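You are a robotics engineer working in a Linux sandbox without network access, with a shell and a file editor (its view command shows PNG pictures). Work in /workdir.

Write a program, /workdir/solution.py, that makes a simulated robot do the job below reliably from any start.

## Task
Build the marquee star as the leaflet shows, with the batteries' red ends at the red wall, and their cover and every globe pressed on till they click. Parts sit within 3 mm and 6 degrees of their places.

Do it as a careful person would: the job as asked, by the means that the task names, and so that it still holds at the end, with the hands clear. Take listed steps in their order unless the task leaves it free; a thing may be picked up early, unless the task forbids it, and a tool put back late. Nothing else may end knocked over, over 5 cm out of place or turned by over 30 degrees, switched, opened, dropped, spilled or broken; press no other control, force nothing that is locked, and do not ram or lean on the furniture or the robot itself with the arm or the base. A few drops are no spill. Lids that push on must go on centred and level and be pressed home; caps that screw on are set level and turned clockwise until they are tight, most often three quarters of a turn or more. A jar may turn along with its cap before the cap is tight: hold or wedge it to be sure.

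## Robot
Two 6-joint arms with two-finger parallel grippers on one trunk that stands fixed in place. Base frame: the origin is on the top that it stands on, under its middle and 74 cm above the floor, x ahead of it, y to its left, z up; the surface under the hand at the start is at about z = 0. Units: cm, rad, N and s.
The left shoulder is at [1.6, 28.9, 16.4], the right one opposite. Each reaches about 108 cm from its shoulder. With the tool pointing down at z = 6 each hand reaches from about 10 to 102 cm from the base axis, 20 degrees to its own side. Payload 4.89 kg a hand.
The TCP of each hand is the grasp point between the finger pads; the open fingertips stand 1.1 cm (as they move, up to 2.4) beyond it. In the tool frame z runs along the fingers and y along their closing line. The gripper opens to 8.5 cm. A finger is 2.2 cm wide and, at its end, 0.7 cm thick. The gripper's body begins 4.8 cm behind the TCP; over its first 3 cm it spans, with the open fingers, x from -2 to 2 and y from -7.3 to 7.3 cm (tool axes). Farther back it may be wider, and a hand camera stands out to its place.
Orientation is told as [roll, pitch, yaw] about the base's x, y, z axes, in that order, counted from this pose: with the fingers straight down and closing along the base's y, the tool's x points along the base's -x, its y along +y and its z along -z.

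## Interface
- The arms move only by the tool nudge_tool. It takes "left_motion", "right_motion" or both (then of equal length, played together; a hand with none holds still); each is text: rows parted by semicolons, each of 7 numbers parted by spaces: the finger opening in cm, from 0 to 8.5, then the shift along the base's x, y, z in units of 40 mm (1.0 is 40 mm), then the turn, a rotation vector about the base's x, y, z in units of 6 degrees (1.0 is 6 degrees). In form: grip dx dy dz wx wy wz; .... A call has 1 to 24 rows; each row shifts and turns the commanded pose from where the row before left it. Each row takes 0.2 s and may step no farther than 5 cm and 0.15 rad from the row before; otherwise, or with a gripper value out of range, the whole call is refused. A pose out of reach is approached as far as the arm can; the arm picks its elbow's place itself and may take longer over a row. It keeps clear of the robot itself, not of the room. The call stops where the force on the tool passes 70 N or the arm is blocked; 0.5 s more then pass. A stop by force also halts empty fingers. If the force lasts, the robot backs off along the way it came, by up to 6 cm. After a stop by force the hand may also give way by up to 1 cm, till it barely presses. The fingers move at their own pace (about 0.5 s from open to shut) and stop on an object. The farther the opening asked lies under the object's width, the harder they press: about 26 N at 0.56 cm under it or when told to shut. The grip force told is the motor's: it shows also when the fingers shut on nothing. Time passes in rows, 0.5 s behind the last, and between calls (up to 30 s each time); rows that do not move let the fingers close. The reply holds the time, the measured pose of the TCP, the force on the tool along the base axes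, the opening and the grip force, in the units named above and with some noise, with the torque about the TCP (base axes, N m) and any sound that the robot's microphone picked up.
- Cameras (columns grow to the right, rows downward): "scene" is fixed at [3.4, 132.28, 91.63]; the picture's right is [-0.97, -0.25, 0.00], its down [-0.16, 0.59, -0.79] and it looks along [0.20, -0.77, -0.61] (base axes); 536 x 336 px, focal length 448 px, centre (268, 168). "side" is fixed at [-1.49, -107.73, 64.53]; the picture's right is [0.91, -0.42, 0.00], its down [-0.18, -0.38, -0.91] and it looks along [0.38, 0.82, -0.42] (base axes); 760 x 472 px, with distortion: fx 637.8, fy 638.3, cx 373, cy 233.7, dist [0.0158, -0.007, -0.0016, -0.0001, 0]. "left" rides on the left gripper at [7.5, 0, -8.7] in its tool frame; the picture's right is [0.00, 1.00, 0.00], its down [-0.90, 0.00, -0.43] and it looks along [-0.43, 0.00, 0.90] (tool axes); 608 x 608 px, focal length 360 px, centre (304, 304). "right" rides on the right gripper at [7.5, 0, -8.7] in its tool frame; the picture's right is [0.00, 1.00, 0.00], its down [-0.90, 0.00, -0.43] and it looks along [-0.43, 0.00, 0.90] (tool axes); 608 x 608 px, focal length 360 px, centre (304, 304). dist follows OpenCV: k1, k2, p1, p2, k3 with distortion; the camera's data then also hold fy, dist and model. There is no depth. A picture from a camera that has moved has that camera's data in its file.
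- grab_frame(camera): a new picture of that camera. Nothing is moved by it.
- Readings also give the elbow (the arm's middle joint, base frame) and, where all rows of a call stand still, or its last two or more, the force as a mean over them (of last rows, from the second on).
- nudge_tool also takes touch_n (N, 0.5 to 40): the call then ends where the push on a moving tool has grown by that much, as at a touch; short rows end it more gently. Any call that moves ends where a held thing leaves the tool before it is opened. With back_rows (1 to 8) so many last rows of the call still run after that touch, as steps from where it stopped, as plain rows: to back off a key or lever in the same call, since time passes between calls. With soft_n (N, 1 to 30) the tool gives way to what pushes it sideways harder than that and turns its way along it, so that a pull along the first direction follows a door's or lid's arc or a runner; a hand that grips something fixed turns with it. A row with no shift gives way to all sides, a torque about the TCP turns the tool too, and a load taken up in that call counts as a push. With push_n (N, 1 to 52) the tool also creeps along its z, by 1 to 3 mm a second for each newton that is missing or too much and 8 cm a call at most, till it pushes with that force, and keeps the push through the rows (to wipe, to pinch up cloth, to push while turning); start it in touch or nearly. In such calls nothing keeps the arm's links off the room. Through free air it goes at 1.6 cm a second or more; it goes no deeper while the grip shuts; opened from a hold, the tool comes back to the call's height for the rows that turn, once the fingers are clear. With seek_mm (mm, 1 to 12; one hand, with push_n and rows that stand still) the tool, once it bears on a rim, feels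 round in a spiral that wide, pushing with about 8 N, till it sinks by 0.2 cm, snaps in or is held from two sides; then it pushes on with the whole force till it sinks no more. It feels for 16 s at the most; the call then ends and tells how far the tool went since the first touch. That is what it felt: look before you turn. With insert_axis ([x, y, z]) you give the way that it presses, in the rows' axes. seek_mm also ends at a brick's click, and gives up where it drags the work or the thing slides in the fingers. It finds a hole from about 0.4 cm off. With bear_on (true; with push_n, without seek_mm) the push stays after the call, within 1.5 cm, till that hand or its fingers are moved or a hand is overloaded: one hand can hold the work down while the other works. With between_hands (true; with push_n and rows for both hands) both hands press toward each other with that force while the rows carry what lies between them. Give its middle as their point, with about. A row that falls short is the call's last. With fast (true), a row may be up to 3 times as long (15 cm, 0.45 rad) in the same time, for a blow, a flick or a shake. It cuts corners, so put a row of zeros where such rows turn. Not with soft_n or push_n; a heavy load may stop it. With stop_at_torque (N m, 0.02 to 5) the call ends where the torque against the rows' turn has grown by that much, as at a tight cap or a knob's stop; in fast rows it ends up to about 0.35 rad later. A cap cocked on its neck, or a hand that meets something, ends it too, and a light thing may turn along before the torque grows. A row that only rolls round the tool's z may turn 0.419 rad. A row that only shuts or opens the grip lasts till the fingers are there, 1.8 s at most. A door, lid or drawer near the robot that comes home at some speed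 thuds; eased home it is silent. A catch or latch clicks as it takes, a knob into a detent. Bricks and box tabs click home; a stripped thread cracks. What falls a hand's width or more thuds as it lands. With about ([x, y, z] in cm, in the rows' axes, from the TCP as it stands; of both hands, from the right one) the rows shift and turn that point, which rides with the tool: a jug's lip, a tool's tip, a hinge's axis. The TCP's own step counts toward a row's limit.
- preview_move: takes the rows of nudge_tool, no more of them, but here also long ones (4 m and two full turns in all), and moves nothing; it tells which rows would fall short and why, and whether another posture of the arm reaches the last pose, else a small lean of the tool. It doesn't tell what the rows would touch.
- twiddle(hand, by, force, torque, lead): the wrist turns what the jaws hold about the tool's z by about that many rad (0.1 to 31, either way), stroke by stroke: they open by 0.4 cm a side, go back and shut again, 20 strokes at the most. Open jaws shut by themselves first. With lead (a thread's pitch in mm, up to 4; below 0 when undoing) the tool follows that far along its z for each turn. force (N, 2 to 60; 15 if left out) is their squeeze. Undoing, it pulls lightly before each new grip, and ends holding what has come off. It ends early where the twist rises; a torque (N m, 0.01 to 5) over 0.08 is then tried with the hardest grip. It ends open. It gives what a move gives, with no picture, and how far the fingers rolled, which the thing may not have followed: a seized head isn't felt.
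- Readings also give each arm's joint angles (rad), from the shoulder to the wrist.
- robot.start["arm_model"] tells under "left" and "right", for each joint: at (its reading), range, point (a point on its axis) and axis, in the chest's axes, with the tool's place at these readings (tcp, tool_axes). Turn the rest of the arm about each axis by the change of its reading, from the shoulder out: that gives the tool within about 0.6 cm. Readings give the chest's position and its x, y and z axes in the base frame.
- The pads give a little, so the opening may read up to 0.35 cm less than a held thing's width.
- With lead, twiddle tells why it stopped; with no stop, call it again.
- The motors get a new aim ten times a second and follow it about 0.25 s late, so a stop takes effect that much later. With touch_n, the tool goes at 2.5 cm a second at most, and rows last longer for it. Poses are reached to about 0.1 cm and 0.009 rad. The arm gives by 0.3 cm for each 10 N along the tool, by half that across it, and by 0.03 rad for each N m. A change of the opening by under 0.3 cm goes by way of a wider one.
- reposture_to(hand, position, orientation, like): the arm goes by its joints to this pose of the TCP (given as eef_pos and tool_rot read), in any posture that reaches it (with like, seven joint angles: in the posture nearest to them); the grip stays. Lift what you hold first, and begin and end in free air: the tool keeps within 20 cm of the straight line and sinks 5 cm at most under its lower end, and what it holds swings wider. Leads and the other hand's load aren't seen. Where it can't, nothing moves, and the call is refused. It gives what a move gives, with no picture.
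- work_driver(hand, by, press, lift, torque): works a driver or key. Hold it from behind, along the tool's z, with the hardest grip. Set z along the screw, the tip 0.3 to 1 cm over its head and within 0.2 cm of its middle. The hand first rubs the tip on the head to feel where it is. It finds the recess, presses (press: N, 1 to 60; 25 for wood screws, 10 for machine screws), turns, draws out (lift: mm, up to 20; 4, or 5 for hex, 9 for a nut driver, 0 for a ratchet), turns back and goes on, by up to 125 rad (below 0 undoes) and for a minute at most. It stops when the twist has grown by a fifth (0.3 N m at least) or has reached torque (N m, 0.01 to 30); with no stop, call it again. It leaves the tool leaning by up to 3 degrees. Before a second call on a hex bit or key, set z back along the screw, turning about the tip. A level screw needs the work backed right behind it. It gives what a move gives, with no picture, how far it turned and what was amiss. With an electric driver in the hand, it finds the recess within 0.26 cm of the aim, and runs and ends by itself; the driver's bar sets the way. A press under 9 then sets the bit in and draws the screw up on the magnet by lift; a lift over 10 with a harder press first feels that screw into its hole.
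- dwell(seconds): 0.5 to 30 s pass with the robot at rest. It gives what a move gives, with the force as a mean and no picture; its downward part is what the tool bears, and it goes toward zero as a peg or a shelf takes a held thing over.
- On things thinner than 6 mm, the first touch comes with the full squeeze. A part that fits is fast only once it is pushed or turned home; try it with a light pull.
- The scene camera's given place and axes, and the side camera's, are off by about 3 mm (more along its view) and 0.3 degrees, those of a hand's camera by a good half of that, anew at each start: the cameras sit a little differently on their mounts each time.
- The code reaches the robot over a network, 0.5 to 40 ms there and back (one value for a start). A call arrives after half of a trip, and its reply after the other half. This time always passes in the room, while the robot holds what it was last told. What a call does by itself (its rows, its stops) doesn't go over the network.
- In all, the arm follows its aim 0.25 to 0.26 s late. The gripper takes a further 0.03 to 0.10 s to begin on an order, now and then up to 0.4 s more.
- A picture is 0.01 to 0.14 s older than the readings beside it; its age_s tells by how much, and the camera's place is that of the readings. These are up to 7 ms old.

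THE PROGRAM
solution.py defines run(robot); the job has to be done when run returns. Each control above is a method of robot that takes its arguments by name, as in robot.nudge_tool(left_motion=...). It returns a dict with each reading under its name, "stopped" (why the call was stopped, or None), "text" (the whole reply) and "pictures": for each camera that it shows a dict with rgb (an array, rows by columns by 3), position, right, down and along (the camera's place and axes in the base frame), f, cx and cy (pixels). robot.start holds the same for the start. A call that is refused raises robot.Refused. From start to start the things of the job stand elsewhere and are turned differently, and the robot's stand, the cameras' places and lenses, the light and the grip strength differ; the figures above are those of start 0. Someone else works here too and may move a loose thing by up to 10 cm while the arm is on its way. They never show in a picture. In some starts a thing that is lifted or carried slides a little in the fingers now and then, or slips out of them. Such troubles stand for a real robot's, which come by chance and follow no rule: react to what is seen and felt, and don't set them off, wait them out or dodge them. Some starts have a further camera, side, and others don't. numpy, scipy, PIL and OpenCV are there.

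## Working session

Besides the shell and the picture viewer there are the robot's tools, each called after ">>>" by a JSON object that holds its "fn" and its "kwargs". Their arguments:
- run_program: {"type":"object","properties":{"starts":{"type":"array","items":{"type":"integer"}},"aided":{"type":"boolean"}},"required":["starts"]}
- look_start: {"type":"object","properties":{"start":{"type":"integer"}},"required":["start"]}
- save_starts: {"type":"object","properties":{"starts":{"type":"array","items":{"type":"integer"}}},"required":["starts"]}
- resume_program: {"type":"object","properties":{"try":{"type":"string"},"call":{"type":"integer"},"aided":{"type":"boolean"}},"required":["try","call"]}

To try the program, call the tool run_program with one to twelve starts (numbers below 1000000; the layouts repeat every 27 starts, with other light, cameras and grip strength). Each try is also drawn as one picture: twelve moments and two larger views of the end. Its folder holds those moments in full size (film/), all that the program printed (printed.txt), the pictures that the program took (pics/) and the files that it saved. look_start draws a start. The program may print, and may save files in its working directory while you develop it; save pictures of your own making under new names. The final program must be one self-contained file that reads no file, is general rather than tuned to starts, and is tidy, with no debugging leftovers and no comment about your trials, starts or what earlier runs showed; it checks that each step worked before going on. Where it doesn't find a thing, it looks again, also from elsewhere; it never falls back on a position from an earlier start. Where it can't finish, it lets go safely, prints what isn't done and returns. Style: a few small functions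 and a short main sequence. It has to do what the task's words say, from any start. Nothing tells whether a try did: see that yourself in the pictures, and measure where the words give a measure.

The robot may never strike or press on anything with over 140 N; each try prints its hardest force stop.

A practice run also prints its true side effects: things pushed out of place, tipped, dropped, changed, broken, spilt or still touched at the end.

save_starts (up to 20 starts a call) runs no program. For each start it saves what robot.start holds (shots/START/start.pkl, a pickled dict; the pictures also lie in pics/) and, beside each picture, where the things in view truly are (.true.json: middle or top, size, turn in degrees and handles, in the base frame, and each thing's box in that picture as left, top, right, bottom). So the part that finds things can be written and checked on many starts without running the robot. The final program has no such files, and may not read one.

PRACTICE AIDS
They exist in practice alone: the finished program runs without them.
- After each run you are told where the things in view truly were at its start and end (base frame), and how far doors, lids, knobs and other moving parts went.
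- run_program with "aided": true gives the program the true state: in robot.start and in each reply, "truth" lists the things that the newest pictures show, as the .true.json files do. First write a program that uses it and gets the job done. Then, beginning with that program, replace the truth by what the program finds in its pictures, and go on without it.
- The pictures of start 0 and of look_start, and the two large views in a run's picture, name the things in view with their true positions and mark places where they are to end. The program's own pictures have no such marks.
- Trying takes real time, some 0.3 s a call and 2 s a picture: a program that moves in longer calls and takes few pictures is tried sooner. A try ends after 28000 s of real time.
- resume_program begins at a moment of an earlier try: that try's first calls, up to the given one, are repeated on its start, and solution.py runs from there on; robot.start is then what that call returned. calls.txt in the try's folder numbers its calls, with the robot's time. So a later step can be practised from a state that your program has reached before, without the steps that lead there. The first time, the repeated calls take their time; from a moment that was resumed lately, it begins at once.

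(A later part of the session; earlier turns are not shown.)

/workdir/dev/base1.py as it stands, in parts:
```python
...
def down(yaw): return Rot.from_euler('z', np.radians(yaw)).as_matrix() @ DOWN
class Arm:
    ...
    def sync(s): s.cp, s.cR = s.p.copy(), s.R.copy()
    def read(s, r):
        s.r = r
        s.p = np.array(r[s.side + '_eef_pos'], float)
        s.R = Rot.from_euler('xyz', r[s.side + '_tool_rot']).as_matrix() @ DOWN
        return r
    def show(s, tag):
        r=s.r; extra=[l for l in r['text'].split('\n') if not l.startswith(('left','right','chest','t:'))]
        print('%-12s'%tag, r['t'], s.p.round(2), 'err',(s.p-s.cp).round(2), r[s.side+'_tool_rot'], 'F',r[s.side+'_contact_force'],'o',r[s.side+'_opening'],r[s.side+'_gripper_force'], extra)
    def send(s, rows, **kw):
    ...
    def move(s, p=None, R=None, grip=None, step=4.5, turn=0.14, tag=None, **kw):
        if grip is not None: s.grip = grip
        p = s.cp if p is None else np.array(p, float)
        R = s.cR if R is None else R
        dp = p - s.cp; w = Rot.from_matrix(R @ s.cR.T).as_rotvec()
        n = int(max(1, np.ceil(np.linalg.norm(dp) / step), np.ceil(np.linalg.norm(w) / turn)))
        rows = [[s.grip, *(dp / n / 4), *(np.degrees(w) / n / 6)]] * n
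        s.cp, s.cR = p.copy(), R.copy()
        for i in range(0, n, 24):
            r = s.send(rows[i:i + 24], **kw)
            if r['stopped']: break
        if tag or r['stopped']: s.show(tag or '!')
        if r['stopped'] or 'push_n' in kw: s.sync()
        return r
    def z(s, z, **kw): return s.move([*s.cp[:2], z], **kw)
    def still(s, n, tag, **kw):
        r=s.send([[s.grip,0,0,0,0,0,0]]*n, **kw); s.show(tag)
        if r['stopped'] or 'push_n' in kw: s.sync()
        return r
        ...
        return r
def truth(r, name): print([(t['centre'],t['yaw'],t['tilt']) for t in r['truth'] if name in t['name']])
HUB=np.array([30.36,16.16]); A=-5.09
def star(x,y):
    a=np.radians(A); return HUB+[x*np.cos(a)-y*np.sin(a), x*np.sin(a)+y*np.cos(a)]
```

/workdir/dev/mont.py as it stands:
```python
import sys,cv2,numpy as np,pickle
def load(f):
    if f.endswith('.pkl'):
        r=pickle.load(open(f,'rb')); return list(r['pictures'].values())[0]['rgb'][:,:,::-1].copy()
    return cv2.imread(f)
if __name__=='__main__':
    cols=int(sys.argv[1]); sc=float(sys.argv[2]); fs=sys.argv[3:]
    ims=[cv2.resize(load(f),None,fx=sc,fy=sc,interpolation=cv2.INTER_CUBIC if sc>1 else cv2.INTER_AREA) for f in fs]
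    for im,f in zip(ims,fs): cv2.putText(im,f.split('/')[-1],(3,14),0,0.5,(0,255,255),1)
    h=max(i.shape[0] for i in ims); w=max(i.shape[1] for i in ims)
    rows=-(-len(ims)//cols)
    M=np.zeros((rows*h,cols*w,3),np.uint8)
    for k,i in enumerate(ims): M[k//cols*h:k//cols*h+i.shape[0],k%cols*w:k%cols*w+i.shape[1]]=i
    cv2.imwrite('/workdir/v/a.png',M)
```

>>> {"fn": "run_program", "kwargs": {"starts": [0], "aided": true}}

```text
start 0: the program ran to its end; ended at 151 s after 111 calls; force stops 0; side effects: none; picture: runs/006_start0/film.png
truly, at the start (base frame, cm): marquee star middle [31.8, 16.0, 2.4], turned -95.0 degrees; star face middle [38.6, 56.2, 0.9], turned -85.0 degrees; green battery middle [23.9, -26.6, 0.7], turned -60.0 degrees; green battery middle [47.3, -20.2, 0.7], turned -78.0 degrees; battery cover middle [10.3, -16.7, 0.5], turned 11.0 degrees; pink globe middle [31.8, -6.7, 2.2], turned -86.0 degrees; white globe middle [32.1, -11.5, 2.2], turned -86.0 degrees; pink globe middle [27.3, -20.2, 1.2], turned -164.0 degrees; white globe middle [32.4, -16.3, 2.2], turned -86.0 degrees; pink globe middle [45.7, -4.3, 1.6], turned -50.0 degrees; white globe middle [33.0, -25.9, 2.2], turned -86.0 degrees; pink globe middle [45.9, -12.5, 1.6], turned -93.0 degrees; white globe middle [38.2, -20.7, 2.2], turned -86.0 degrees; pink globe middle [43.7, -31.2, 1.6], turned 151.0 degrees; white globe middle [37.9, -15.9, 2.2], turned -86.0 degrees; star leaflet middle [64.0, 2.3, 13.3], turned -80.0 degrees
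truly, at the end (base frame, cm): marquee star middle [31.8, 16.0, 2.4], turned -95.0 degrees; star face middle [31.8, 16.1, 4.5], turned -95.0 degrees; green battery middle [23.9, -26.6, 0.7], turned -60.0 degrees; green battery middle [31.7, 16.0, 1.7], turned -95.0 degrees; pink globe middle [31.8, -6.7, 2.2], turned -86.0 degrees; white globe middle [25.2, 16.6, 5.7], turned -86.0 degrees; pink globe middle [27.3, -20.2, 1.2], turned -164.0 degrees; white globe middle [32.4, -16.3, 2.2], turned -86.0 degrees; pink globe middle [39.8, 15.3, 5.7], turned -55.0 degrees; white globe middle [33.0, -25.9, 2.2], turned -86.0 degrees; pink globe middle [45.9, -12.5, 1.6], turned -93.0 degrees; white globe middle [38.2, -20.7, 2.2], turned -86.0 degrees; pink globe middle [43.7, -31.2, 1.6], turned 151.0 degrees; white globe middle [37.9, -15.9, 2.2], turned -86.0 degrees; star leaflet middle [64.0, 2.3, 13.3], turned -80.0 degrees; battery rest middle [23.1, -8.0, 0.5], turned -90.0 degrees
 -16.3, 2.2], -86.0, 0), ([45.7, -4.3, 1.6], -50.0, 0), ([33.0, -25.9, 2.2], -86.0, 0), ([45.9, -12.5, 1.6], -93.0, 0), ([38.2, -20.7, 2.2], -86.0, 0), ([43.7, -31.2, 1.6], 151.0, 0), ([37.9, -15.9, 2.2], -86.0, 0)]
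at globe     134.8 [45.79 -4.26  2.74] err [ 0.09  0.04 -1.04] [0.004, 0.001, 0.0] F [-0.6, -0.4, 0.3] o 4.01 0.1 []
shut         135.7 [45.78 -4.26  2.77] err [ 0.08  0.04 -1.01] [0.004, 0.001, 0.0] F [-0.1, -0.6, 1.6] o 2.46 25.4 []
lift         137.2 [45.88 -4.18 10.88] err [ 0.18  0.12 -1.12] [0.004, 0.001, 0.0] F [-1.1, 0.0, 0.7] o 2.46 26.2 []
[([31.8, -6.7, 2.2], -86.0, 0), ([25.1, 16.7, 6.0], -86.0, 3), ([27.3, -20.2, 1.2], -164.0, 73), ([32.4, -16.3, 2.2], -86.0, 0), ([45.8, -4.2, 9.8], -50.0, 0), ([33.0, -25.9, 2.2], -86.0, 0), ([45.9, -12.5, 1.6], -93.0, 0), ([38.2, -20.7, 2.2], -86.0, 0), ([43.7, -31.2, 1.6], 151.0, 0), ([37.9, -15.9, 2.2], -86.0, 0)]
over         141.9 [40.72 15.28  8.36] err [ 0.13  0.03 -1.14] [0.004, 0.001, 0.0] F [0.0, 0.4, -0.5] o 2.46 25.9 []
touch        143.4 [40.77 15.31  7.68] err [0.18 0.06 1.68] [0.004, 0.001, 0.0] F [-0.8, 0.0, 0.1] o 2.46 26.0 ["stopped in row 5 (right hand): the force on the tool changed by as much as was asked; the commanded pose now lies on the row's line, as far along as the tool got"]
[([31.8, -6.7, 2.2], -86.0, 0), ([25.2, 16.7, 6.5], -86.0, 0), ([27.3, -20.2, 1.2], -164.0, 73), ([32.4, -16.3, 2.2], -86.0, 0), ([40.7, 15.3, 6.5], -50.0, 0), ([33.0, -25.9, 2.2], -86.0, 0), ([45.9, -12.5, 1.6], -93.0, 0), ([38.2, -20.7, 2.2], -86.0, 0), ([43.7, -31.2, 1.6], 151.0, 0), ([37.9, -15.9, 2.2], -86.0, 0)]
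push8        145.0 [40.77 15.32  7.68] err [0.   0.01 0.  ] [0.004, 0.001, 0.0] F [-1.8, -1.9, 8.4] o 2.46 26.7 []
push16       146.6 [40.77 15.32  7.68] err [0. 0. 0.] [0.003, -0.002, 0.0] F [-0.3, -1.5, 15.6] o 2.46 26.3 []
push25       148.1 [40.79 15.34  7.63] err [ 0.02  0.02 -0.05] [0.005, -0.003, 0.0] F [-2.1, -5.2, 23.8] o 2.46 25.8 []
open         149.6 [40.77 15.33  7.61] err [-0.02 -0.01 -0.02] [0.005, -0.003, 0.0] F [0.3, 0.4, 0.0] o 3.47 0.1 []
up           151.1 [40.8  15.28 10.82] err [ 0.01 -0.06 -1.18] [0.004, 0.005, 0.0] F [0.3, 0.0, 0.0] o 3.47 0.1 []
[([31.8, -6.7, 2.2], -86.0, 0), ([25.2, 16.6, 5.7], -86.0, 0), ([27.3, -20.2, 1.2], -164.0, 73), ([32.4, -16.3, 2.2], -86.0, 0), ([39.8, 15.3, 5.7], -55.0, 32), ([33.0, -25.9, 2.2], -86.0, 0), ([45.9, -12.5, 1.6], -93.0, 0), ([38.2, -20.7, 2.2], -86.0, 0), ([43.7, -31.2, 1.6], 151.0, 0), ([37.9, -15.9, 2.2], -86.0, 0)]
```

```bash
cd /workdir/runs/; cat $(ls -d */ | tail -1)printed.txt | sed 's/  */ /g' | cut -c1-330 | head -85
```

```text
table 1.5 7.0 [ 40.07 -37.98 2.44] err [0.07 0.02 0.94] [0.0, 0.002, 0.0] F [0.0, 0.1, 0.6] o 1.49 0.0 ["stopped in row 6 (right hand): the force on the tool changed by as much as was asked; the commanded pose now lies on the row's line, as far along as the tool got"]
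up 8.4 [ 40.08 -37.95 3.97] err [ 0.01 0.03 -0.03] [0.0, 0.0, 0.0] F [-0.5, 0.4, -0.1] o 1.49 0.0 []
table 3.5 11.9 [ 40.03 -37.97 2.31] err [-0.04 0.01 0.81] [0.0, 0.002, 0.0] F [0.8, -0.3, 0.4] o 3.52 0.1 ["stopped in row 7 (right hand): the force on the tool changed by as much as was asked; the commanded pose now lies on the row's line, as far along as the tool got"]
up 13.7 [ 39.92 -37.95 8.02] err [-0.11 0.02 0.02] [0.0, 0.0, 0.0] F [-0.1, 0.7, -0.3] o 3.52 0.1 []
at bat 19.1 [ 47.3 -20.21 2.7 ] err [ 0. -0.01 0.05] [0.0, -0.002, -1.359] F [-0.4, -0.2, 0.6] o 3.0 0.1 []
shut 20.0 [ 47.3 -20.21 2.68] err [ 0. -0.01 0.03] [0.0, -0.002, -1.359] F [0.4, 0.3, -0.5] o 1.46 26.1 []
lift 21.3 [ 47.23 -20.17 10.03] err [-0.07 0.03 0.03] [0.0, -0.002, -1.359] F [-1.2, 0.6, -1.0] o 1.46 25.4 []
[([23.9, -26.6, 0.7], -60.0, 0), ([47.2, -20.1, 8.1], -78.0, 4)]
over 25.6 [31.76 16.06 5.92] err [ 0.06 0.02 -0.08] [-0.002, -0.006, -1.656] F [0.7, -0.1, 0.1] o 1.46 25.6 []
[([23.9, -26.6, 0.7], -60.0, 0), ([31.8, 16.1, 4.0], -95.0, 4)]
touch 27.9 [31.7 15.99 4.1 ] err [ 0. -0.05 1.6 ] [-0.002, -0.006, -1.656] F [-0.5, -0.8, -0.9] o 1.46 25.3 ["stopped in row 9 (right hand): the force on the tool changed by as much as was asked; the commanded pose now lies on the row's line, as far along as the tool got"]
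[([23.9, -26.6, 0.7], -60.0, 0), ([31.7, 16.1, 2.2], -95.0, 4)]
push8 29.5 [31.69 16.01 3.65] err [-0.01 0.02 -0.45] [-0.004, -0.006, -1.656] F [-3.9, -2.8, 4.8] o 1.46 26.0 ['heard: snap']
push16 31.1 [31.7 16.02 3.6 ] err [ 0.01 0.01 -0.05] [-0.004, -0.006, -1.656] F [-5.9, -4.6, 14.9] o 1.46 25.8 []
push25 32.6 [31.69 16.07 3.4 ] err [-0.01 0.05 -0.2 ] [0.0, -0.004, -1.656] F [-5.1, -6.6, 23.0] o 1.46 25.8 []
[([23.9, -26.6, 0.7], -60.0, 0), ([31.7, 16.1, 1.7], -95.0, 5)]
open 34.4 [31.66 16.05 3.43] err [-0.03 -0.02 0.03] [-0.002, -0.005, -1.656] F [-0.4, 0.4, -0.3] o 2.0 0.1 []
up 36.4 [31.77 16.01 9.03] err [ 0.08 -0.06 -0.97] [-0.002, -0.005, -1.656] F [0.4, 0.5, 0.1] o 2.0 0.0 []
[([23.9, -26.6, 0.7], -60.0, 0), ([31.7, 16.0, 1.7], -95.0, 6)]
at bat 41.1 [ 23.9 -26.68 4.23] err [ 0. -0.08 1.58] [-0.001, 0.0, -1.051] F [0.5, 0.4, -0.7] o 2.99 0.1 []
shut 42.0 [ 23.9 -26.68 4.23] err [ 0. -0.08 1.58] [-0.001, 0.0, -1.051] F [0.5, -0.3, 0.0] o 0.01 19.9 []
lift 43.4 [ 23.86 -26.6 11.66] err [-0.04 0. 1.66] [0.002, 0.0, -1.051] F [0.4, 0.6, -0.5] o 0.01 20.2 []
[([23.9, -26.6, 0.7], -60.0, 0), ([31.7, 16.0, 1.7], -95.0, 6)]
over 49.2 [29.14 16.29 7.66] err [0.12 0.01 1.66] [-0.004, 0.0, -1.662] F [0.2, 1.1, 0.4] o 0.01 20.6 []
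[([23.9, -26.6, 0.7], -60.0, 0), ([31.7, 16.0, 1.7], -95.0, 6)]
touch 52.6 [29.12 16.14 4.16] err [ 0.1 -0.14 1.66] [-0.004, 0.0, -1.662] F [-0.3, 0.1, 0.2] o 0.01 20.2 []
[([23.9, -26.6, 0.7], -60.0, 0), ([31.7, 16.0, 1.7], -95.0, 6)]
push8 54.2 [29.15 16.16 2.96] err [ 0.13 -0.12 0.46] [-0.002, 0.0, -1.662] F [-0.9, -2.4, 9.9] o 0.01 15.9 []
push16 55.7 [29.15 16.16 2.96] err [0. 0. 0.] [-0.002, 0.0, -1.662] F [-3.2, -5.0, 18.0] o 0.01 15.5 []
push25 57.2 [29.15 16.16 2.95] err [ 0. 0. -0.01] [-0.002, 0.0, -1.662] F [-4.0, -6.7, 24.6] o 0.01 16.0 []
[([23.9, -26.6, 0.7], -60.0, 0), ([31.7, 16.1, 1.7], -95.0, 6)]
open 58.8 [29.02 16.19 3.02] err [-0.13 0.03 0.07] [-0.004, 0.0, -1.662] F [-3.0, 0.3, 2.1] o 2.01 0.0 []
up 60.9 [29.19 16.11 8.98] err [ 0.04 -0.05 -1.02] [-0.004, 0.0, -1.662] F [-0.7, 0.1, 0.6] o 2.01 0.0 []
[([23.9, -26.6, 0.7], -60.0, 0), ([31.8, 16.0, 1.7], -95.0, 29)]
at cover 67.0 [ 10.26 -16.66 2.53] err [-0.04 0.04 -0.27] [-0.003, 0.004, 0.192] F [-4.2, -3.7, 22.8] o 3.18 3.5 []
shut 68.6 [ 10.28 -16.58 2.65] err [-0.02 0.12 -0.15] [0.002, -0.002, 0.194] F [-2.0, -2.5, 26.7] o 1.17 26.5 []
lift 69.9 [ 10.23 -16.76 9.15] err [-0.07 -0.06 -0.85] [0.0, 0.005, 0.192] F [0.1, 0.9, 0.7] o 1.17 26.4 []
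[([10.2, -16.7, 7.0], 11.0, 0)]
over 74.9 [30.33 16.11 5.44] err [-0.03 -0.05 -1.06] [0.003, 0.002, -1.662] F [1.4, -0.5, -0.1] o 1.17 26.1 []
[([30.3, 16.1, 3.3], -95.0, 0)]
touch 76.2 [30.36 16.17 5.11] err [0. 0.01 1.61] [0.003, -0.002, -1.66] F [1.9, -0.8, -1.6] o 1.17 26.0 ['heard: snap', "stopped in row 3 (right hand): the force on the tool changed by as much as was asked; the commanded pose now lies on the row's line, as far along as the tool got"]
[([30.4, 16.2, 3.0], -95.0, 0)]
push8 77.8 [30.36 16.17 5.11] err [0. 0. 0.] [0.003, 0.0, -1.66] F [2.7, -2.0, 6.3] o 1.17 26.2 []
push16 79.3 [30.36 16.17 5.11] err [0. 0. 0.] [0.003, 0.0, -1.66] F [0.8, -4.3, 16.2] o 1.17 26.3 []
push25 80.8 [30.36 16.16 5.11] err [ 0. -0.01 0. ] [0.005, 0.002, -1.66] F [-0.9, -7.6, 24.8] o 1.17 25.4 []
open 82.2 [30.34 16.16 5.12] err [-0.02 0. 0.01] [0.003, 0.002, -1.661] F [0.7, 0.2, 0.7] o 2.0 0.1 []
up 83.8 [30.32 16.16 9.01] err [-0.04 0. -0.99] [0.003, 0.002, -1.661] F [-0.4, 1.1, 0.3] o 2.0 0.1 []
[([30.4, 16.2, 3.0], -95.0, 0)]
at face 91.5 [37.27 56.11 3.02] err [0.04 0.03 0.22] [-0.002, 0.004, 0.086] F [0.2, 0.0, -0.2] o 5.02 0.2 []
shut 92.9 [37.29 56.12 3.03] err [0.06 0.04 0.23] [0.0, -0.002, 0.085] F [-0.9, -0.6, 4.4] o 3.42 25.5 []
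lift 94.2 [37.18 56.23 10.22] err [-0.05 0.15 0.22] [-0.003, 0.0, 0.084] F [-0.4, -0.4, -1.2] o 3.42 25.1 []
[([38.5, 56.3, 8.1], -85.0, 0)]
over 98.7 [30.62 16.28 8.17] err [0.26 0.12 0.17] [-0.002, -0.004, -0.087] F [1.0, 0.1, -0.5] o 3.42 25.7 []
[([31.9, 16.2, 6.0], -95.0, 0)]
touch 100.1 [30.58 16.24 7.55] err [0.22 0.08 2.55] [0.0, -0.005, -0.087] F [0.0, -0.8, -0.3] o 3.42 25.8 ["stopped in row 4 (left hand): the force on the tool changed by as much as was asked; the commanded pose now lies on the row's line, as far along as the tool got"]
[([31.9, 16.1, 5.4], -94.0, 1)]
push8 101.7 [30.57 16.23 7.44] err [-0.01 -0.01 -0.11] [0.0, -0.009, -0.087] F [-3.4, 0.3, 5.6] o 3.42 25.6 []
push16 103.2 [30.55 16.23 7.39] err [-0.02 0. -0.05] [-0.002, -0.004, -0.089] F [-6.2, 0.7, 14.0] o 3.42 25.6 []
open 105.8 [30.46 16.21 7.34] err [-0.09 -0.02 -0.05] [-0.002, -0.004, -0.089] F [0.6, 0.6, 0.0] o 5.0 0.1 []
up 107.7 [30.49 16.24 13.48] err [-0.06 0.01 -0.52] [-0.002, -0.005, -0.089] F [-0.5, -0.6, -0.6] o 5.0 0.0 []
[([31.9, 16.1, 5.3], -95.0, 3)]
at globe 114.2 [ 31.92 -11.44 3.42] err [-0.18 0.06 -0.96] [0.0, -0.003, 0.0] F [-0.6, -0.8, -0.4] o 4.01 0.1 []
shut 115.1 [ 31.94 -11.43 3.53] err [-0.16 0.07 -0.85] [0.0, -0.005, 0.0] F [0.5, -0.3, 4.1] o 2.49 25.9 []
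lift 116.5 [ 32.03 -11.42 11.1 ] err [-0.07 0.08 -0.9 ] [0.0, -0.005, 0.0] F [0.0, -0.6, 0.4] o 2.49 25.7 []
[([31.8, -6.7, 2.2], -86.0, 0), ([32.2, -11.4, 9.8], -86.0, 0), ([27.3, -20.2, 1.2], -164.0, 73), ([32.4, -16.3, 2.2], -86.0, 0), ([45.7, -4.3, 1.6], -50.0, 0), ([33.0, -25.9, 2.2], -86.0, 0), ([45.9, -12.5, 1.6], -93.0, 0), ([38.2, -20.7, 2.2], -86.0, 0), ([43.7, -31.2, 1.6], 151.0, 0), ([37.9, -15.9, 2.2], -86.0, 0), ([35.1, -
over 120.0 [25.07 16.83 8.44] err [-0.13 0.21 -1.06] [0.0, -0.003, 0.0] F [-0.3, -0.6, -0.3] o 2.49 25.9 []
touch 121.7 [25.07 16.74 7.55] err [-0.13 0.12 1.55] [0.0, -0.003, 0.0] F [-1.1, -1.4, 1.5] o 2.49 26.0 ["stopped in row 6 (right hand): the force on the tool changed by as much as was asked; the commanded pose now lies on the row's line, as far along as the tool got"]
[([31.8, -6.7, 2.2], -86.0, 0), ([25.2, 16.7, 6.2], -86.0, 0), ([27.3, -20.2, 1.2], -164.0, 73), ([32.4, -16.3, 2.2], -86.0, 0), ([45.7, -4.3, 1.6], -50.0, 0), ([33.0, -25.9, 2.2], -86.0, 0), ([45.9, -12.5, 1.6], -93.0, 0), ([38.2, -20.7, 2.2], -86.0, 0), ([43.7, -31.2, 1.6], 151.0, 0), ([37.9, -15.9, 2.2], -86.0, 0)]
push8 123.3 [25.01 16.72 7.36] err [-0.06 -0.02 -0.19] [-0.005, -0.004, 0.0] F [-3.7, -6.1, 8.1] o 2.49 25.5 []
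push16 124.8 [25.01 16.73 7.35] err [ 0. 0.01 -0.01] [-0.005, -0.005, 0.0] F [-4.0, -8.8, 16.0] o 2.49 25.5 []
push25 126.4 [25.01 16.73 7.32] err [ 0. 0. -0.03] [-0.002, -0.007, 0.0] F [-6.2, -7.9, 23.3] o 2.49 25.7 []
open 128.3 [25. 16.69 7.33] err [-0.01 -0.04 0.01] [0.0, -0.004, 0.0] F [0.5, 0.3, -0.5] o 3.51 0.0 []
up 129.8 [25.08 16.75 10.97] err [ 0.07 0.02 -1.03] [0.0, -0.005, 0.0] F [-0.1, 0.2, 0.7] o 3.51 0.0 []
[([31.8, -6.7, 2.2], -86.0, 0), ([25.1, 16.7, 6.0], -86.0, 3), ([27.3, -20.2, 1.2], -164.0, 73), ([32.4, -16.3, 2.2], -86.0, 0), ([45.7, -4.3, 1.6], -50.0, 0), ([33.0, -25.9, 2.2], -86.0, 0), ([45.9, -12.5, 1.6], -93.0, 0), ([38.2, -20.7, 2.2], -86.0, 0), ([43.7, -31.2, 1.6], 151.0, 0), ([37.9, -15.9, 2.2], -86.0, 0)]
at globe 134.8 [45.79 -4.26 2.74] err [ 0.09 0.04 -1.04] [0.004, 0.001, 0.0] F [-0.6, -0.4, 0.3] o 4.01 0.1 []
shut 135.7 [45.78 -4.26 2.77] err [ 0.08 0.04 -1.01] [0.004, 0.001, 0.0] F [-0.1, -0.6, 1.6] o 2.46 25.4 []
lift 137.2 [45.88 -4.18 10.88] err [ 0.18 0.12 -1.12] [0.004, 0.001, 0.0] F [-1.1, 0.0, 0.7] o 2.46 26.2 []
[([31.8, -6.7, 2.2], -86.0, 0), ([25.1, 16.7, 6.0], -86.0, 3), ([27.3, -20.2, 1.2], -164.0, 73), ([32.4, -16.3, 2.2], -86.0, 0), ([45.8, -4.2, 9.8], -50.0, 0), ([33.0, -25.9, 2.2], -86.0, 0), ([45.9, -12.5, 1.6], -93.0, 0), ([38.2, -20.7, 2.2], -86.0, 0), ([43.7, -31.2, 1.6], 151.0, 0), ([37.9, -15.9, 2.2], -86.0, 0)]
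over 141.9 [40.72 15.28 8.36] err [ 0.13 0.03 -1.14] [0.004, 0.001, 0.0] F [0.0, 0.4, -0.5] o 2.46 25.9 []
touch 143.4 [40.77 15.31 7.68] err [0.18 0.06 1.68] [0.004, 0.001, 0.0] F [-0.8, 0.0, 0.1] o 2.46 26.0 ["stopped in row 5 (right hand): the force on the tool changed by as much as was asked; the commanded pose now lies on the row's line, as far along as the tool got"]
[([31.8, -6.7, 2.2], -86.0, 0), ([25.2, 16.7, 6.5], -86.0, 0), ([27.3, -20.2, 1.2], -164.0, 73), ([32.4, -16.3, 2.2], -86.0, 0), ([40.7, 15.3, 6.5], -50.0, 0), ([33.0, -25.9, 2.2], -86.0, 0), ([45.9, -12.5, 1.6], -93.0, 0), ([38.2, -20.7, 2.2], -86.0, 0), ([43.7, -31.2, 1.6], 151.0, 0), ([37.9, -15.9, 2.2], -86.0, 0)]
push8 145.0 [40.77 15.32 7.68] err [0. 0.01 0. ] [0.004, 0.001, 0.0] F [-1.8, -1.9, 8.4] o 2.46 26.7 []
push16 146.6 [40.77 15.32 7.68] err [0. 0. 0.] [0.003, -0.002, 0.0] F [-0.3, -1.5, 15.6] o 2.46 26.3 []
push25 148.1 [40.79 15.34 7.63] err [ 0.02 0.02 -0.05] [0.005, -0.003, 0.0] F [-2.1, -5.2, 23.8] o 2.46 25.8 []
open 149.6 [40.77 15.33 7.61] err [-0.02 -0.01 -0.02] [0.005, -0.003, 0.0] F [0.3, 0.4, 0.0] o 3.47 0.1 []
```

```bash
cd /workdir; python3 - <<'E'
s=open('dev/base1.py').read()
s=s.replace("""extra=[l for l in r['text'].split('\\n') if not l.startswith(('left','right','chest','t:'))]""","""extra=[l[:110] for l in r['text'].split('\\n') if not l.startswith(('left_','right_','chest','t:')) and 'joints allow' not in l]""")
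s=s.replace("""        if r['stopped'] or 'push_n' in kw: s.sync()
        return r
    def z(""","""        if r['stopped'] or 'push_n' in kw: s.cp[2]=s.p[2]
        elif abs(s.p[2]-s.cp[2])>0.2 and dp[2]>1: s.cp[2]=s.p[2]
        elif step<=1 and np.linalg.norm(dp)>1: s.cp+=0.3*(s.p-s.cp)
        return r
    def z(""")
s=s.replace("""        if r['stopped'] or 'push_n' in kw: s.sync()
        return r
    def look""","""        if r['stopped'] or 'push_n' in kw: s.cp[2]=s.p[2]
        if 'seek_mm' in kw: s.sync()
        return r
    def look""")
s=s.replace("def truth(r, name): print([(t['centre'],t['yaw'],t['tilt']) for t in r['truth'] if name in t['name']])","def truth(r, name): print('    ',[(t['centre'],t['yaw'],t['tilt']) for t in r['truth'] if name in t['name'] and t['centre'][1]>2])")
open('dev/base1.py','w').write(s)
E
cat > dev/e5.py <<'E'
def run(robot):
    L, R = Arm(robot, 'left'), Arm(robot, 'right')
    L.move([40, 45, 34])
    for k,(p,y,x) in enumerate((([47.3,-20.2],-78,1.345),([23.9,-26.6],120,-1.345))):
        R.move([35,-15,12],down(0))
        R.move([*p,12],down(y),grip=3); R.z(2.65,step=.7,tag='at bat'); R.move(grip=0,tag='shut'); R.z(10,step=2,tag='lift'); R.look('b%d_0'%k)
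        R.move([*star(x,0),10],down(A-90+180*k)); R.z(6,step=.7,tag='over'); truth(R.look('b%d_1'%k),'green')
        R.z(2.5,step=.25,touch_n=4,tag='touch'); truth(R.look('b%d_2'%k),'green')
        R.still(5,'push8',push_n=8); R.still(5,'push12',push_n=12)
        truth(R.look('b%d_3'%k),'green')
        R.move(grip=2.0,tag='open'); R.z(10,step=1,tag='up'); truth(R.look('b%d_4'%k),'green')
    R.move([10.3,-16.7,10],down(11),grip=3); R.z(2.8,step=.7,tag='at cover'); R.move(grip=0,tag='shut'); R.z(10,step=2,tag='lift'); truth(R.look('c0'),'cover')
    R.move([*star(0,0),10],down(A+90)); R.z(6.5,step=.7,tag='over'); truth(R.look('c1'),'cover')
    R.z(3.5,step=.25,touch_n=4,tag='touch'); truth(R.look('c2'),'cover')
    R.still(5,'push8',push_n=8)
    R.move(grip=2.0,tag='open'); R.z(10,step=1,tag='up'); truth(R.look('c3'),'cover')
    R.move([35,-25,15],down(0))
    a=np.radians(5); c=np.array([38.6,56.2])-1.375*np.array([np.cos(a),np.sin(a)])
    L.move([*c,10],down(5),grip=5); L.look('f0'); L.z(2.9,step=.7,tag='at face'); L.move(grip=0,tag='shut'); L.z(10,step=2,tag='lift'); truth(L.look('f1'),'face')
    L.move([*star(0,0),10],down(A)); L.z(8.2,step=.4,tag='over'); truth(L.look('f2'),'face')
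    for d in ((0,0),(-.1,0),(.1,0),(0,.1),(0,-.1),(-.2,0),(.2,0),(0,.2),(0,-.2),(0,0)):
        L.move([*star(*d),8.2],step=.05)
        L.z(6,step=.2,touch_n=3,tag='touch %s %s'%d); truth(L.look(),'face')
        L.z(8.2,step=.4)
    for y in (1,-1,2,-2,0):
        L.move([*star(0,0),8.2],down(A+y),step=.05,turn=.01)
        L.z(6,step=.2,touch_n=3,tag='touch yaw %s'%y); truth(L.look(),'face')
        if y: L.z(8.2,step=.4)
    L.still(5,'push8',push_n=8); L.still(5,'push16',push_n=16)
    L.move(grip=5.0,tag='open'); L.z(14,step=1,tag='up'); truth(L.look('f4'),'face')
    L.move([40,45,34])
E
cat dev/base1.py dev/e5.py > solution.py
```

```text
(no output)
```

>>> {"fn": "run_program", "kwargs": {"starts": [0], "aided": true}}

```text
start 0: the program ran to its end; ended at 157 s after 124 calls; force stops 0; side effects: none; picture: runs/007_start0/film.png
truly, at the start (base frame, cm): marquee star middle [31.8, 16.0, 2.4], turned -95.0 degrees; star face middle [38.6, 56.2, 0.9], turned -85.0 degrees; green battery middle [23.9, -26.6, 0.7], turned -60.0 degrees; green battery middle [47.3, -20.2, 0.7], turned -78.0 degrees; battery cover middle [10.3, -16.7, 0.5], turned 11.0 degrees; pink globe middle [31.8, -6.7, 2.2], turned -86.0 degrees; white globe middle [32.1, -11.5, 2.2], turned -86.0 degrees; pink globe middle [27.3, -20.2, 1.2], turned -164.0 degrees; white globe middle [32.4, -16.3, 2.2], turned -86.0 degrees; pink globe middle [45.7, -4.3, 1.6], turned -50.0 degrees; white globe middle [33.0, -25.9, 2.2], turned -86.0 degrees; pink globe middle [45.9, -12.5, 1.6], turned -93.0 degrees; white globe middle [38.2, -20.7, 2.2], turned -86.0 degrees; pink globe middle [43.7, -31.2, 1.6], turned 151.0 degrees; white globe middle [37.9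, -15.9, 2.2], turned -86.0 degrees; star leaflet middle [64.0, 2.3, 13.3], turned -80.0 degrees
truly, at the end (base frame, cm): marquee star middle [31.9, 16.0, 2.4], turned -95.0 degrees; star face middle [31.8, 16.2, 5.5], turned -95.0 degrees; green battery middle [23.9, -26.6, 0.7], turned -60.0 degrees; green battery middle [31.8, 16.0, 1.7], turned -96.0 degrees; pink globe middle [31.8, -6.7, 2.2], turned -86.0 degrees; white globe middle [32.1, -11.5, 2.2], turned -86.0 degrees; pink globe middle [27.3, -20.2, 1.2], turned -164.0 degrees; white globe middle [32.4, -16.3, 2.2], turned -86.0 degrees; pink globe middle [45.7, -4.3, 1.6], turned -50.0 degrees; white globe middle [33.0, -25.9, 2.2], turned -86.0 degrees; pink globe middle [45.9, -12.5, 1.6], turned -93.0 degrees; white globe middle [38.2, -20.7, 2.2], turned -86.0 degrees; pink globe middle [43.7, -31.2, 1.6], turned 151.0 degrees; white globe middle [37.9, -15.9, 2.2], turned -86.0 degrees; globe holder middle [35.1, -16.1, 0.6], turned -86.0 degrees; battery rest middle [23.1, -8.0, 0.5], turned -90.0 degrees
ed in row 5 (left hand): the force on the tool changed by as much as was asked; the commanded pose now li']
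     [([31.9, 16.3, 5.6], -95.0, 0)]
touch 0 -0.2 122.9 [30.54 16.07  7.45] err [0.2  0.11 1.45] [0.0, 0.002, -0.091] F [0.7, 0.8, 1.7] o 3.41 26.0 ['stopped in row 6 (left hand): the force on the tool changed by as much as was asked; the commanded pose now li']
     [([31.9, 16.0, 5.5], -95.0, 0)]
touch 0 0    127.0 [30.48 16.34  7.47] err [0.12 0.18 1.47] [0.002, 0.002, -0.091] F [0.0, -0.3, 1.7] o 3.41 25.9 ['stopped in row 6 (left hand): the force on the tool changed by as much as was asked; the commanded pose now li']
     [([31.8, 16.2, 5.4], -95.0, 0)]
touch yaw 1  130.5 [30.52 16.23  7.55] err [0.16 0.07 1.55] [0.0, 0.001, -0.07] F [-0.7, -0.4, 0.1] o 3.41 25.8 ['stopped in row 5 (left hand): the force on the tool changed by as much as was asked; the commanded pose now li']
     [([31.9, 16.1, 5.5], -94.0, 0)]
touch yaw -1 134.6 [30.55 16.3   7.44] err [0.19 0.14 1.44] [0.004, 0.005, -0.103] F [-0.1, 0.0, 1.8] o 3.41 25.5 ['stopped in row 6 (left hand): the force on the tool changed by as much as was asked; the commanded pose now li']
     [([31.9, 16.2, 5.4], -95.0, 0)]
touch yaw 2  138.9 [30.44 16.36  7.57] err [0.08 0.2  1.57] [0.0, 0.002, -0.053] F [-0.7, -0.1, -0.7] o 3.41 25.2 ['stopped in row 5 (left hand): the force on the tool changed by as much as was asked; the commanded pose now li']
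     [([31.8, 16.3, 5.6], -93.0, 0)]
touch yaw -2 143.5 [30.51 16.31  7.54] err [0.15 0.15 1.54] [0.0, 0.007, -0.122] F [0.6, 0.1, 2.0] o 3.41 25.6 ['stopped in row 6 (left hand): the force on the tool changed by as much as was asked; the commanded pose now li']
     [([31.8, 16.2, 5.5], -97.0, 0)]
touch yaw 0  147.6 [30.5  16.3   7.45] err [0.14 0.14 1.45] [0.0, 0.003, -0.087] F [0.4, 0.3, -0.4] o 3.41 25.9 ['stopped in row 6 (left hand): the force on the tool changed by as much as was asked; the commanded pose now li']
     [([31.8, 16.2, 5.5], -95.0, 0)]
push8        149.2 [30.49 16.33  7.45] err [0.13 0.17 0.  ] [0.0, 0.003, -0.089] F [-2.1, 1.2, 7.4] o 3.41 25.3 []
push16       150.7 [30.49 16.32  7.44] err [ 0.13  0.16 -0.01] [0.0, 0.003, -0.089] F [-5.1, 3.1, 18.1] o 3.41 24.6 []
open         152.6 [30.48 16.32  7.44] err [0.12 0.16 0.  ] [0.002, 0.003, -0.087] F [0.9, -0.6, 1.3] o 5.01 0.1 []
up           154.5 [30.51 16.37 13.44] err [ 0.15  0.21 -0.56] [0.0, 0.002, -0.087] F [0.2, 0.4, 0.2] o 5.01 0.1 []
     [([31.8, 16.2, 5.5], -95.0, 0)]
```

```bash
cd /workdir/runs/; cat $(ls -d */ | tail -1)printed.txt | sed 's/  */ /g; s/: the force on the tool.*//' | cut -c1-250 | head -70;  tail -1 $(ls -d */ | tail -1)calls.txt
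```

```text
at bat 10.4 [ 47.38 -20.06 2.54] err [ 0.08 0.14 -0.11] [0.0, 0.0, -1.363] F [-0.2, -0.1, 1.3] o 2.99 0.0 []
shut 11.3 [ 47.38 -20.06 2.53] err [ 0.06 0.1 -0.09] [0.0, 0.0, -1.363] F [0.0, -0.3, 0.0] o 1.45 25.6 []
lift 12.6 [ 47.37 -20.2 10.02] err [ 0.05 -0.04 0.02] [0.002, 0.0, -1.363] F [-0.5, 0.2, 0.3] o 1.45 25.5 []
over 18.3 [31.73 15.97 5.99] err [ 0.03 -0.07 -0.01] [0.0, 0.002, -1.655] F [-0.2, -1.2, -0.3] o 1.45 25.8 []
 [([31.7, 15.9, 4.2], -95.0, 7)]
touch 20.8 [31.63 16.1 4.08] err [-0.08 0.08 1.58] [0.0, 0.002, -1.655] F [-0.3, 1.5, 0.0] o 1.45 26.1 ['stopped in row 10 (right hand)
 [([31.6, 16.0, 2.3], -95.0, 7)]
push8 22.4 [31.65 16.07 3.58] err [-0.06 0.05 -0.5 ] [0.0, 0.002, -1.655] F [-0.1, -0.7, 4.2] o 1.45 25.5 []
push12 23.9 [31.66 16.07 3.41] err [-0.05 0.05 -0.17] [0.0, 0.002, -1.655] F [-3.0, 0.1, 11.8] o 1.45 25.7 ['heard: snap']
 [([31.6, 16.0, 1.7], -95.0, 7)]
open 25.3 [31.65 16.07 3.42] err [-0.06 0.05 0.01] [-0.002, 0.0, -1.655] F [-0.5, -0.1, -0.5] o 2.0 0.0 []
up 27.3 [31.64 16.01 9.39] err [-0.07 -0.01 -0.61] [0.0, 0.002, -1.655] F [1.3, 1.2, -0.3] o 2.0 0.0 []
 [([31.6, 16.0, 1.7], -95.0, 7)]
at bat 36.8 [ 23.79 -26.48 4.36] err [-0.11 0.12 1.71] [0.0, -0.004, 2.093] F [0.4, 0.3, -0.3] o 2.99 0.1 ["right hand out of reach, approached as far as the arm can: row 12 (row 12: the arm would meet the robot's body"]
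shut 37.7 [ 23.78 -26.48 4.36] err [-0.09 0.08 1.2 ] [0.0, -0.004, 2.093] F [1.0, -0.9, 0.2] o 0.0 20.2 []
lift 39.0 [ 23.8 -26.54 11.1 ] err [-0.07 0.02 1.1 ] [0.0, -0.002, 2.093] F [-0.3, -0.1, -0.9] o 0.0 20.1 []
over 43.3 [29. 16.27 6.06] err [-0.02 -0.01 0.06] [0.0, 0.003, 1.48] F [0.0, 0.6, 0.3] o 0.0 20.3 []
 [([31.6, 16.0, 1.7], -95.0, 7)]
touch 47.0 [28.98 16.26 2.99] err [-0.03 -0.02 0.49] [0.0, 0.003, 1.48] F [0.0, -0.4, 1.0] o 0.0 16.5 ['stopped in row 15 (right hand)
 [([31.6, 16.0, 1.7], -95.0, 7)]
push8 48.6 [28.98 16.26 2.98] err [-0.03 -0.02 -0.01] [0.0, 0.002, 1.48] F [-1.1, -2.2, 7.2] o 0.0 16.3 []
push12 50.2 [28.98 16.26 2.98] err [-0.03 -0.02 0. ] [0.0, 0.002, 1.48] F [-2.1, -4.5, 12.5] o 0.0 16.1 []
 [([31.6, 16.0, 1.7], -95.0, 7)]
open 51.6 [28.87 16.3 3.02] err [-0.14 0.02 0.04] [0.0, 0.003, 1.482] F [-2.5, 0.3, 1.3] o 1.95 0.0 []
up 53.8 [29.02 16.35 9.57] err [ 0.01 0.07 -0.43] [0.0, 0.004, 1.48] F [0.1, -0.4, 0.0] o 1.99 0.1 []
 [([31.7, 16.0, 1.7], -96.0, 13)]
at cover 59.2 [ 10.28 -16.73 2.86] err [-0.02 -0.03 0.06] [-0.003, -0.003, 0.19] F [-0.5, 0.8, -0.2] o 3.0 0.0 []
shut 60.2 [ 10.28 -16.73 2.86] err [-0.01 -0.02 0.04] [-0.003, -0.003, 0.19] F [0.3, -0.1, 0.5] o 1.17 25.4 []
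lift 61.5 [ 10.28 -16.68 10.05] err [-0.01 0.03 0.05] [0.0, 0.002, 0.19] F [-0.3, -0.1, -0.4] o 1.17 25.8 []
 []
over 65.6 [30.33 16.11 6.54] err [-0.03 -0.05 0.04] [0.0, -0.003, 1.478] F [0.8, -0.4, -0.5] o 1.17 25.8 []
 [([30.3, 16.1, 4.2], 85.0, 0)]
touch 67.5 [30.41 16.12 5.28] err [ 0.06 -0.02 1.78] [0.003, -0.006, 1.478] F [-0.6, -0.2, -2.4] o 1.17 25.4 ['heard: snap', 'stopped in row 6 (right hand)
 [([30.4, 16.1, 3.0], 85.0, 0)]
push8 69.1 [30.41 16.12 5.28] err [ 0.06 -0.02 0. ] [0.002, -0.006, 1.478] F [-2.2, -2.7, 8.0] o 1.17 26.1 []
open 70.5 [30.41 16.12 5.28] err [ 0.06 -0.02 0. ] [0.002, -0.006, 1.478] F [-0.4, 0.4, 0.4] o 2.01 0.2 []
up 72.0 [30.4 16.13 9.7 ] err [ 0.05 -0.02 -0.3 ] [-0.002, 0.002, 1.478] F [0.2, -0.4, -0.7] o 2.01 0.0 []
 [([30.4, 16.1, 3.0], 85.0, 0)]
at face 79.3 [37.25 55.98 2.86] err [ 0.02 -0.1 -0.04] [0.002, 0.0, 0.084] F [1.0, -0.1, -0.4] o 5.01 0.1 []
shut 80.7 [37.25 55.98 2.88] err [ 0.01 -0.07 -0.01] [0.002, -0.002, 0.084] F [0.7, -0.4, 0.5] o 3.41 25.5 []
lift 82.1 [37.15 56.1 10.09] err [-0.09 0.05 0.09] [0.002, -0.002, 0.084] F [0.4, 0.2, -1.2] o 3.41 25.5 []
 [([38.5, 56.2, 8.0], -85.0, 0)]
over 86.0 [30.41 16.26 8.23] err [0.05 0.1 0.03] [-0.003, 0.002, -0.091] F [-0.9, 0.2, -1.3] o 3.41 26.0 []
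 [([31.8, 16.1, 6.2], -95.0, 0)]
touch 0 0 88.5 [30.58 16.21 7.49] err [0.22 0.05 1.49] [-0.002, 0.0, -0.091] F [-0.2, 0.1, -0.2] o 3.41 25.9 ['stopped in row 6 (left hand)
 [([31.9, 16.1, 5.5], -95.0, 0)]
touch -0.1 0 92.2 [30.44 16.21 7.51] err [0.18 0.04 1.51] [-0.002, 0.0, -0.091] F [-0.1, 0.1, -0.8] o 3.41 25.3 ['stopped in row 6 (left hand)
 [([31.8, 16.1, 5.5], -95.0, 0)]
touch 0.1 0 96.2 [30.66 16.17 7.5 ] err [0.2 0.02 1.5 ] [0.0, 0.0, -0.091] F [-0.4, 1.1, 0.3] o 3.41 25.7 ['stopped in row 5 (left hand)
 [([32.0, 16.1, 5.5], -95.0, 0)]
touch 0 0.1 100.2 [30.49 16.33 7.46] err [0.12 0.07 1.46] [0.0, 0.002, -0.091] F [-0.2, 0.2, -0.4] o 3.41 25.7 ['stopped in row 6 (left hand)
 [([31.8, 16.2, 5.5], -95.0, 0)]
touch 0 -0.1 104.4 [30.53 16.11 7.45] err [0.18 0.05 1.45] [0.0, 0.0, -0.091] F [-0.2, -0.4, 0.2] o 3.41 25.5 ['stopped in row 6 (left hand)
 [([31.9, 16.0, 5.4], -95.0, 0)]
touch -0.2 0 108.6 [30.31 16.26 7.47] err [0.15 0.08 1.47] [0.0, 0.002, -0.091] F [0.0, 0.5, -0.2] o 3.41 25.7 ['stopped in row 6 (left hand)
 [([31.6, 16.1, 5.5], -95.0, 0)]
touch 0.2 0 113.6 [30.65 16.22 7.48] err [0.09 0.08 1.48] [0.0, 0.002, -0.092] F [-1.5, 0.2, 0.1] o 3.41 25.2 ['stopped in row 5 (left hand)
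 [([32.0, 16.1, 5.5], -95.0, 0)]
touch 0 0.2 117.9 [30.54 16.46 7.56] err [0.16 0.1 1.56] [0.0, 0.0, -0.091] F [0.1, 0.2, 0.1] o 3.41 25.9 ['stopped in row 5 (left hand)
 [([31.9, 16.3, 5.6], -95.0, 0)]
touch 0 -0.2 122.9 [30.54 16.07 7.45] err [0.2 0.11 1.45] [0.0, 0.002, -0.091] F [0.7, 0.8, 1.7] o 3.41 26.0 ['stopped in row 6 (left hand)
 [([31.9, 16.0, 5.5], -95.0, 0)]
touch 0 0 127.0 [30.48 16.34 7.47] err [0.12 0.18 1.47] [0.002, 0.002, -0.091] F [0.0, -0.3, 1.7] o 3.41 25.9 ['stopped in row 6 (left hand)
 [([31.8, 16.2, 5.4], -95.0, 0)]
touch yaw 1 130.5 [30.52 16.23 7.55] err [0.16 0.07 1.55] [0.0, 0.001, -0.07] F [-0.7, -0.4, 0.1] o 3.41 25.8 ['stopped in row 5 (left hand)
 [([31.9, 16.1, 5.5], -94.0, 0)]
touch yaw -1 134.6 [30.55 16.3 7.44] err [0.19 0.14 1.44] [0.004, 0.005, -0.103] F [-0.1, 0.0, 1.8] o 3.41 25.5 ['stopped in row 6 (left hand)
 [([31.9, 16.2, 5.4], -95.0, 0)]
touch yaw 2 138.9 [30.44 16.36 7.57] err [0.08 0.2 1.57] [0.0, 0.002, -0.053] F [-0.7, -0.1, -0.7] o 3.41 25.2 ['stopped in row 5 (left hand)
 [([31.8, 16.3, 5.6], -93.0, 0)]
124 156.9 s nudge_tool
```

```bash
cd /workdir/runs/007_start0; ls pics | grep png | tail -22 | tr '\n' ' '; python3 ../../dev/mont.py 2 1.45 f2.pkl f4.pkl ../006_start0/f4.pkl ../006_start0/g1_4.pkl
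```

```text
054_right.png 056_right.png 061_right.png 064_left.png 069_left.png 073_left.png 076_left.png 081_left.png 086_left.png 090_left.png 095_left.png 100_left.png 104_left.png 109_left.png 114_left.png 118_left.png 123_left.png 127_left.png 132_left.png 137_left.png 141_left.png 147_left.png 
```

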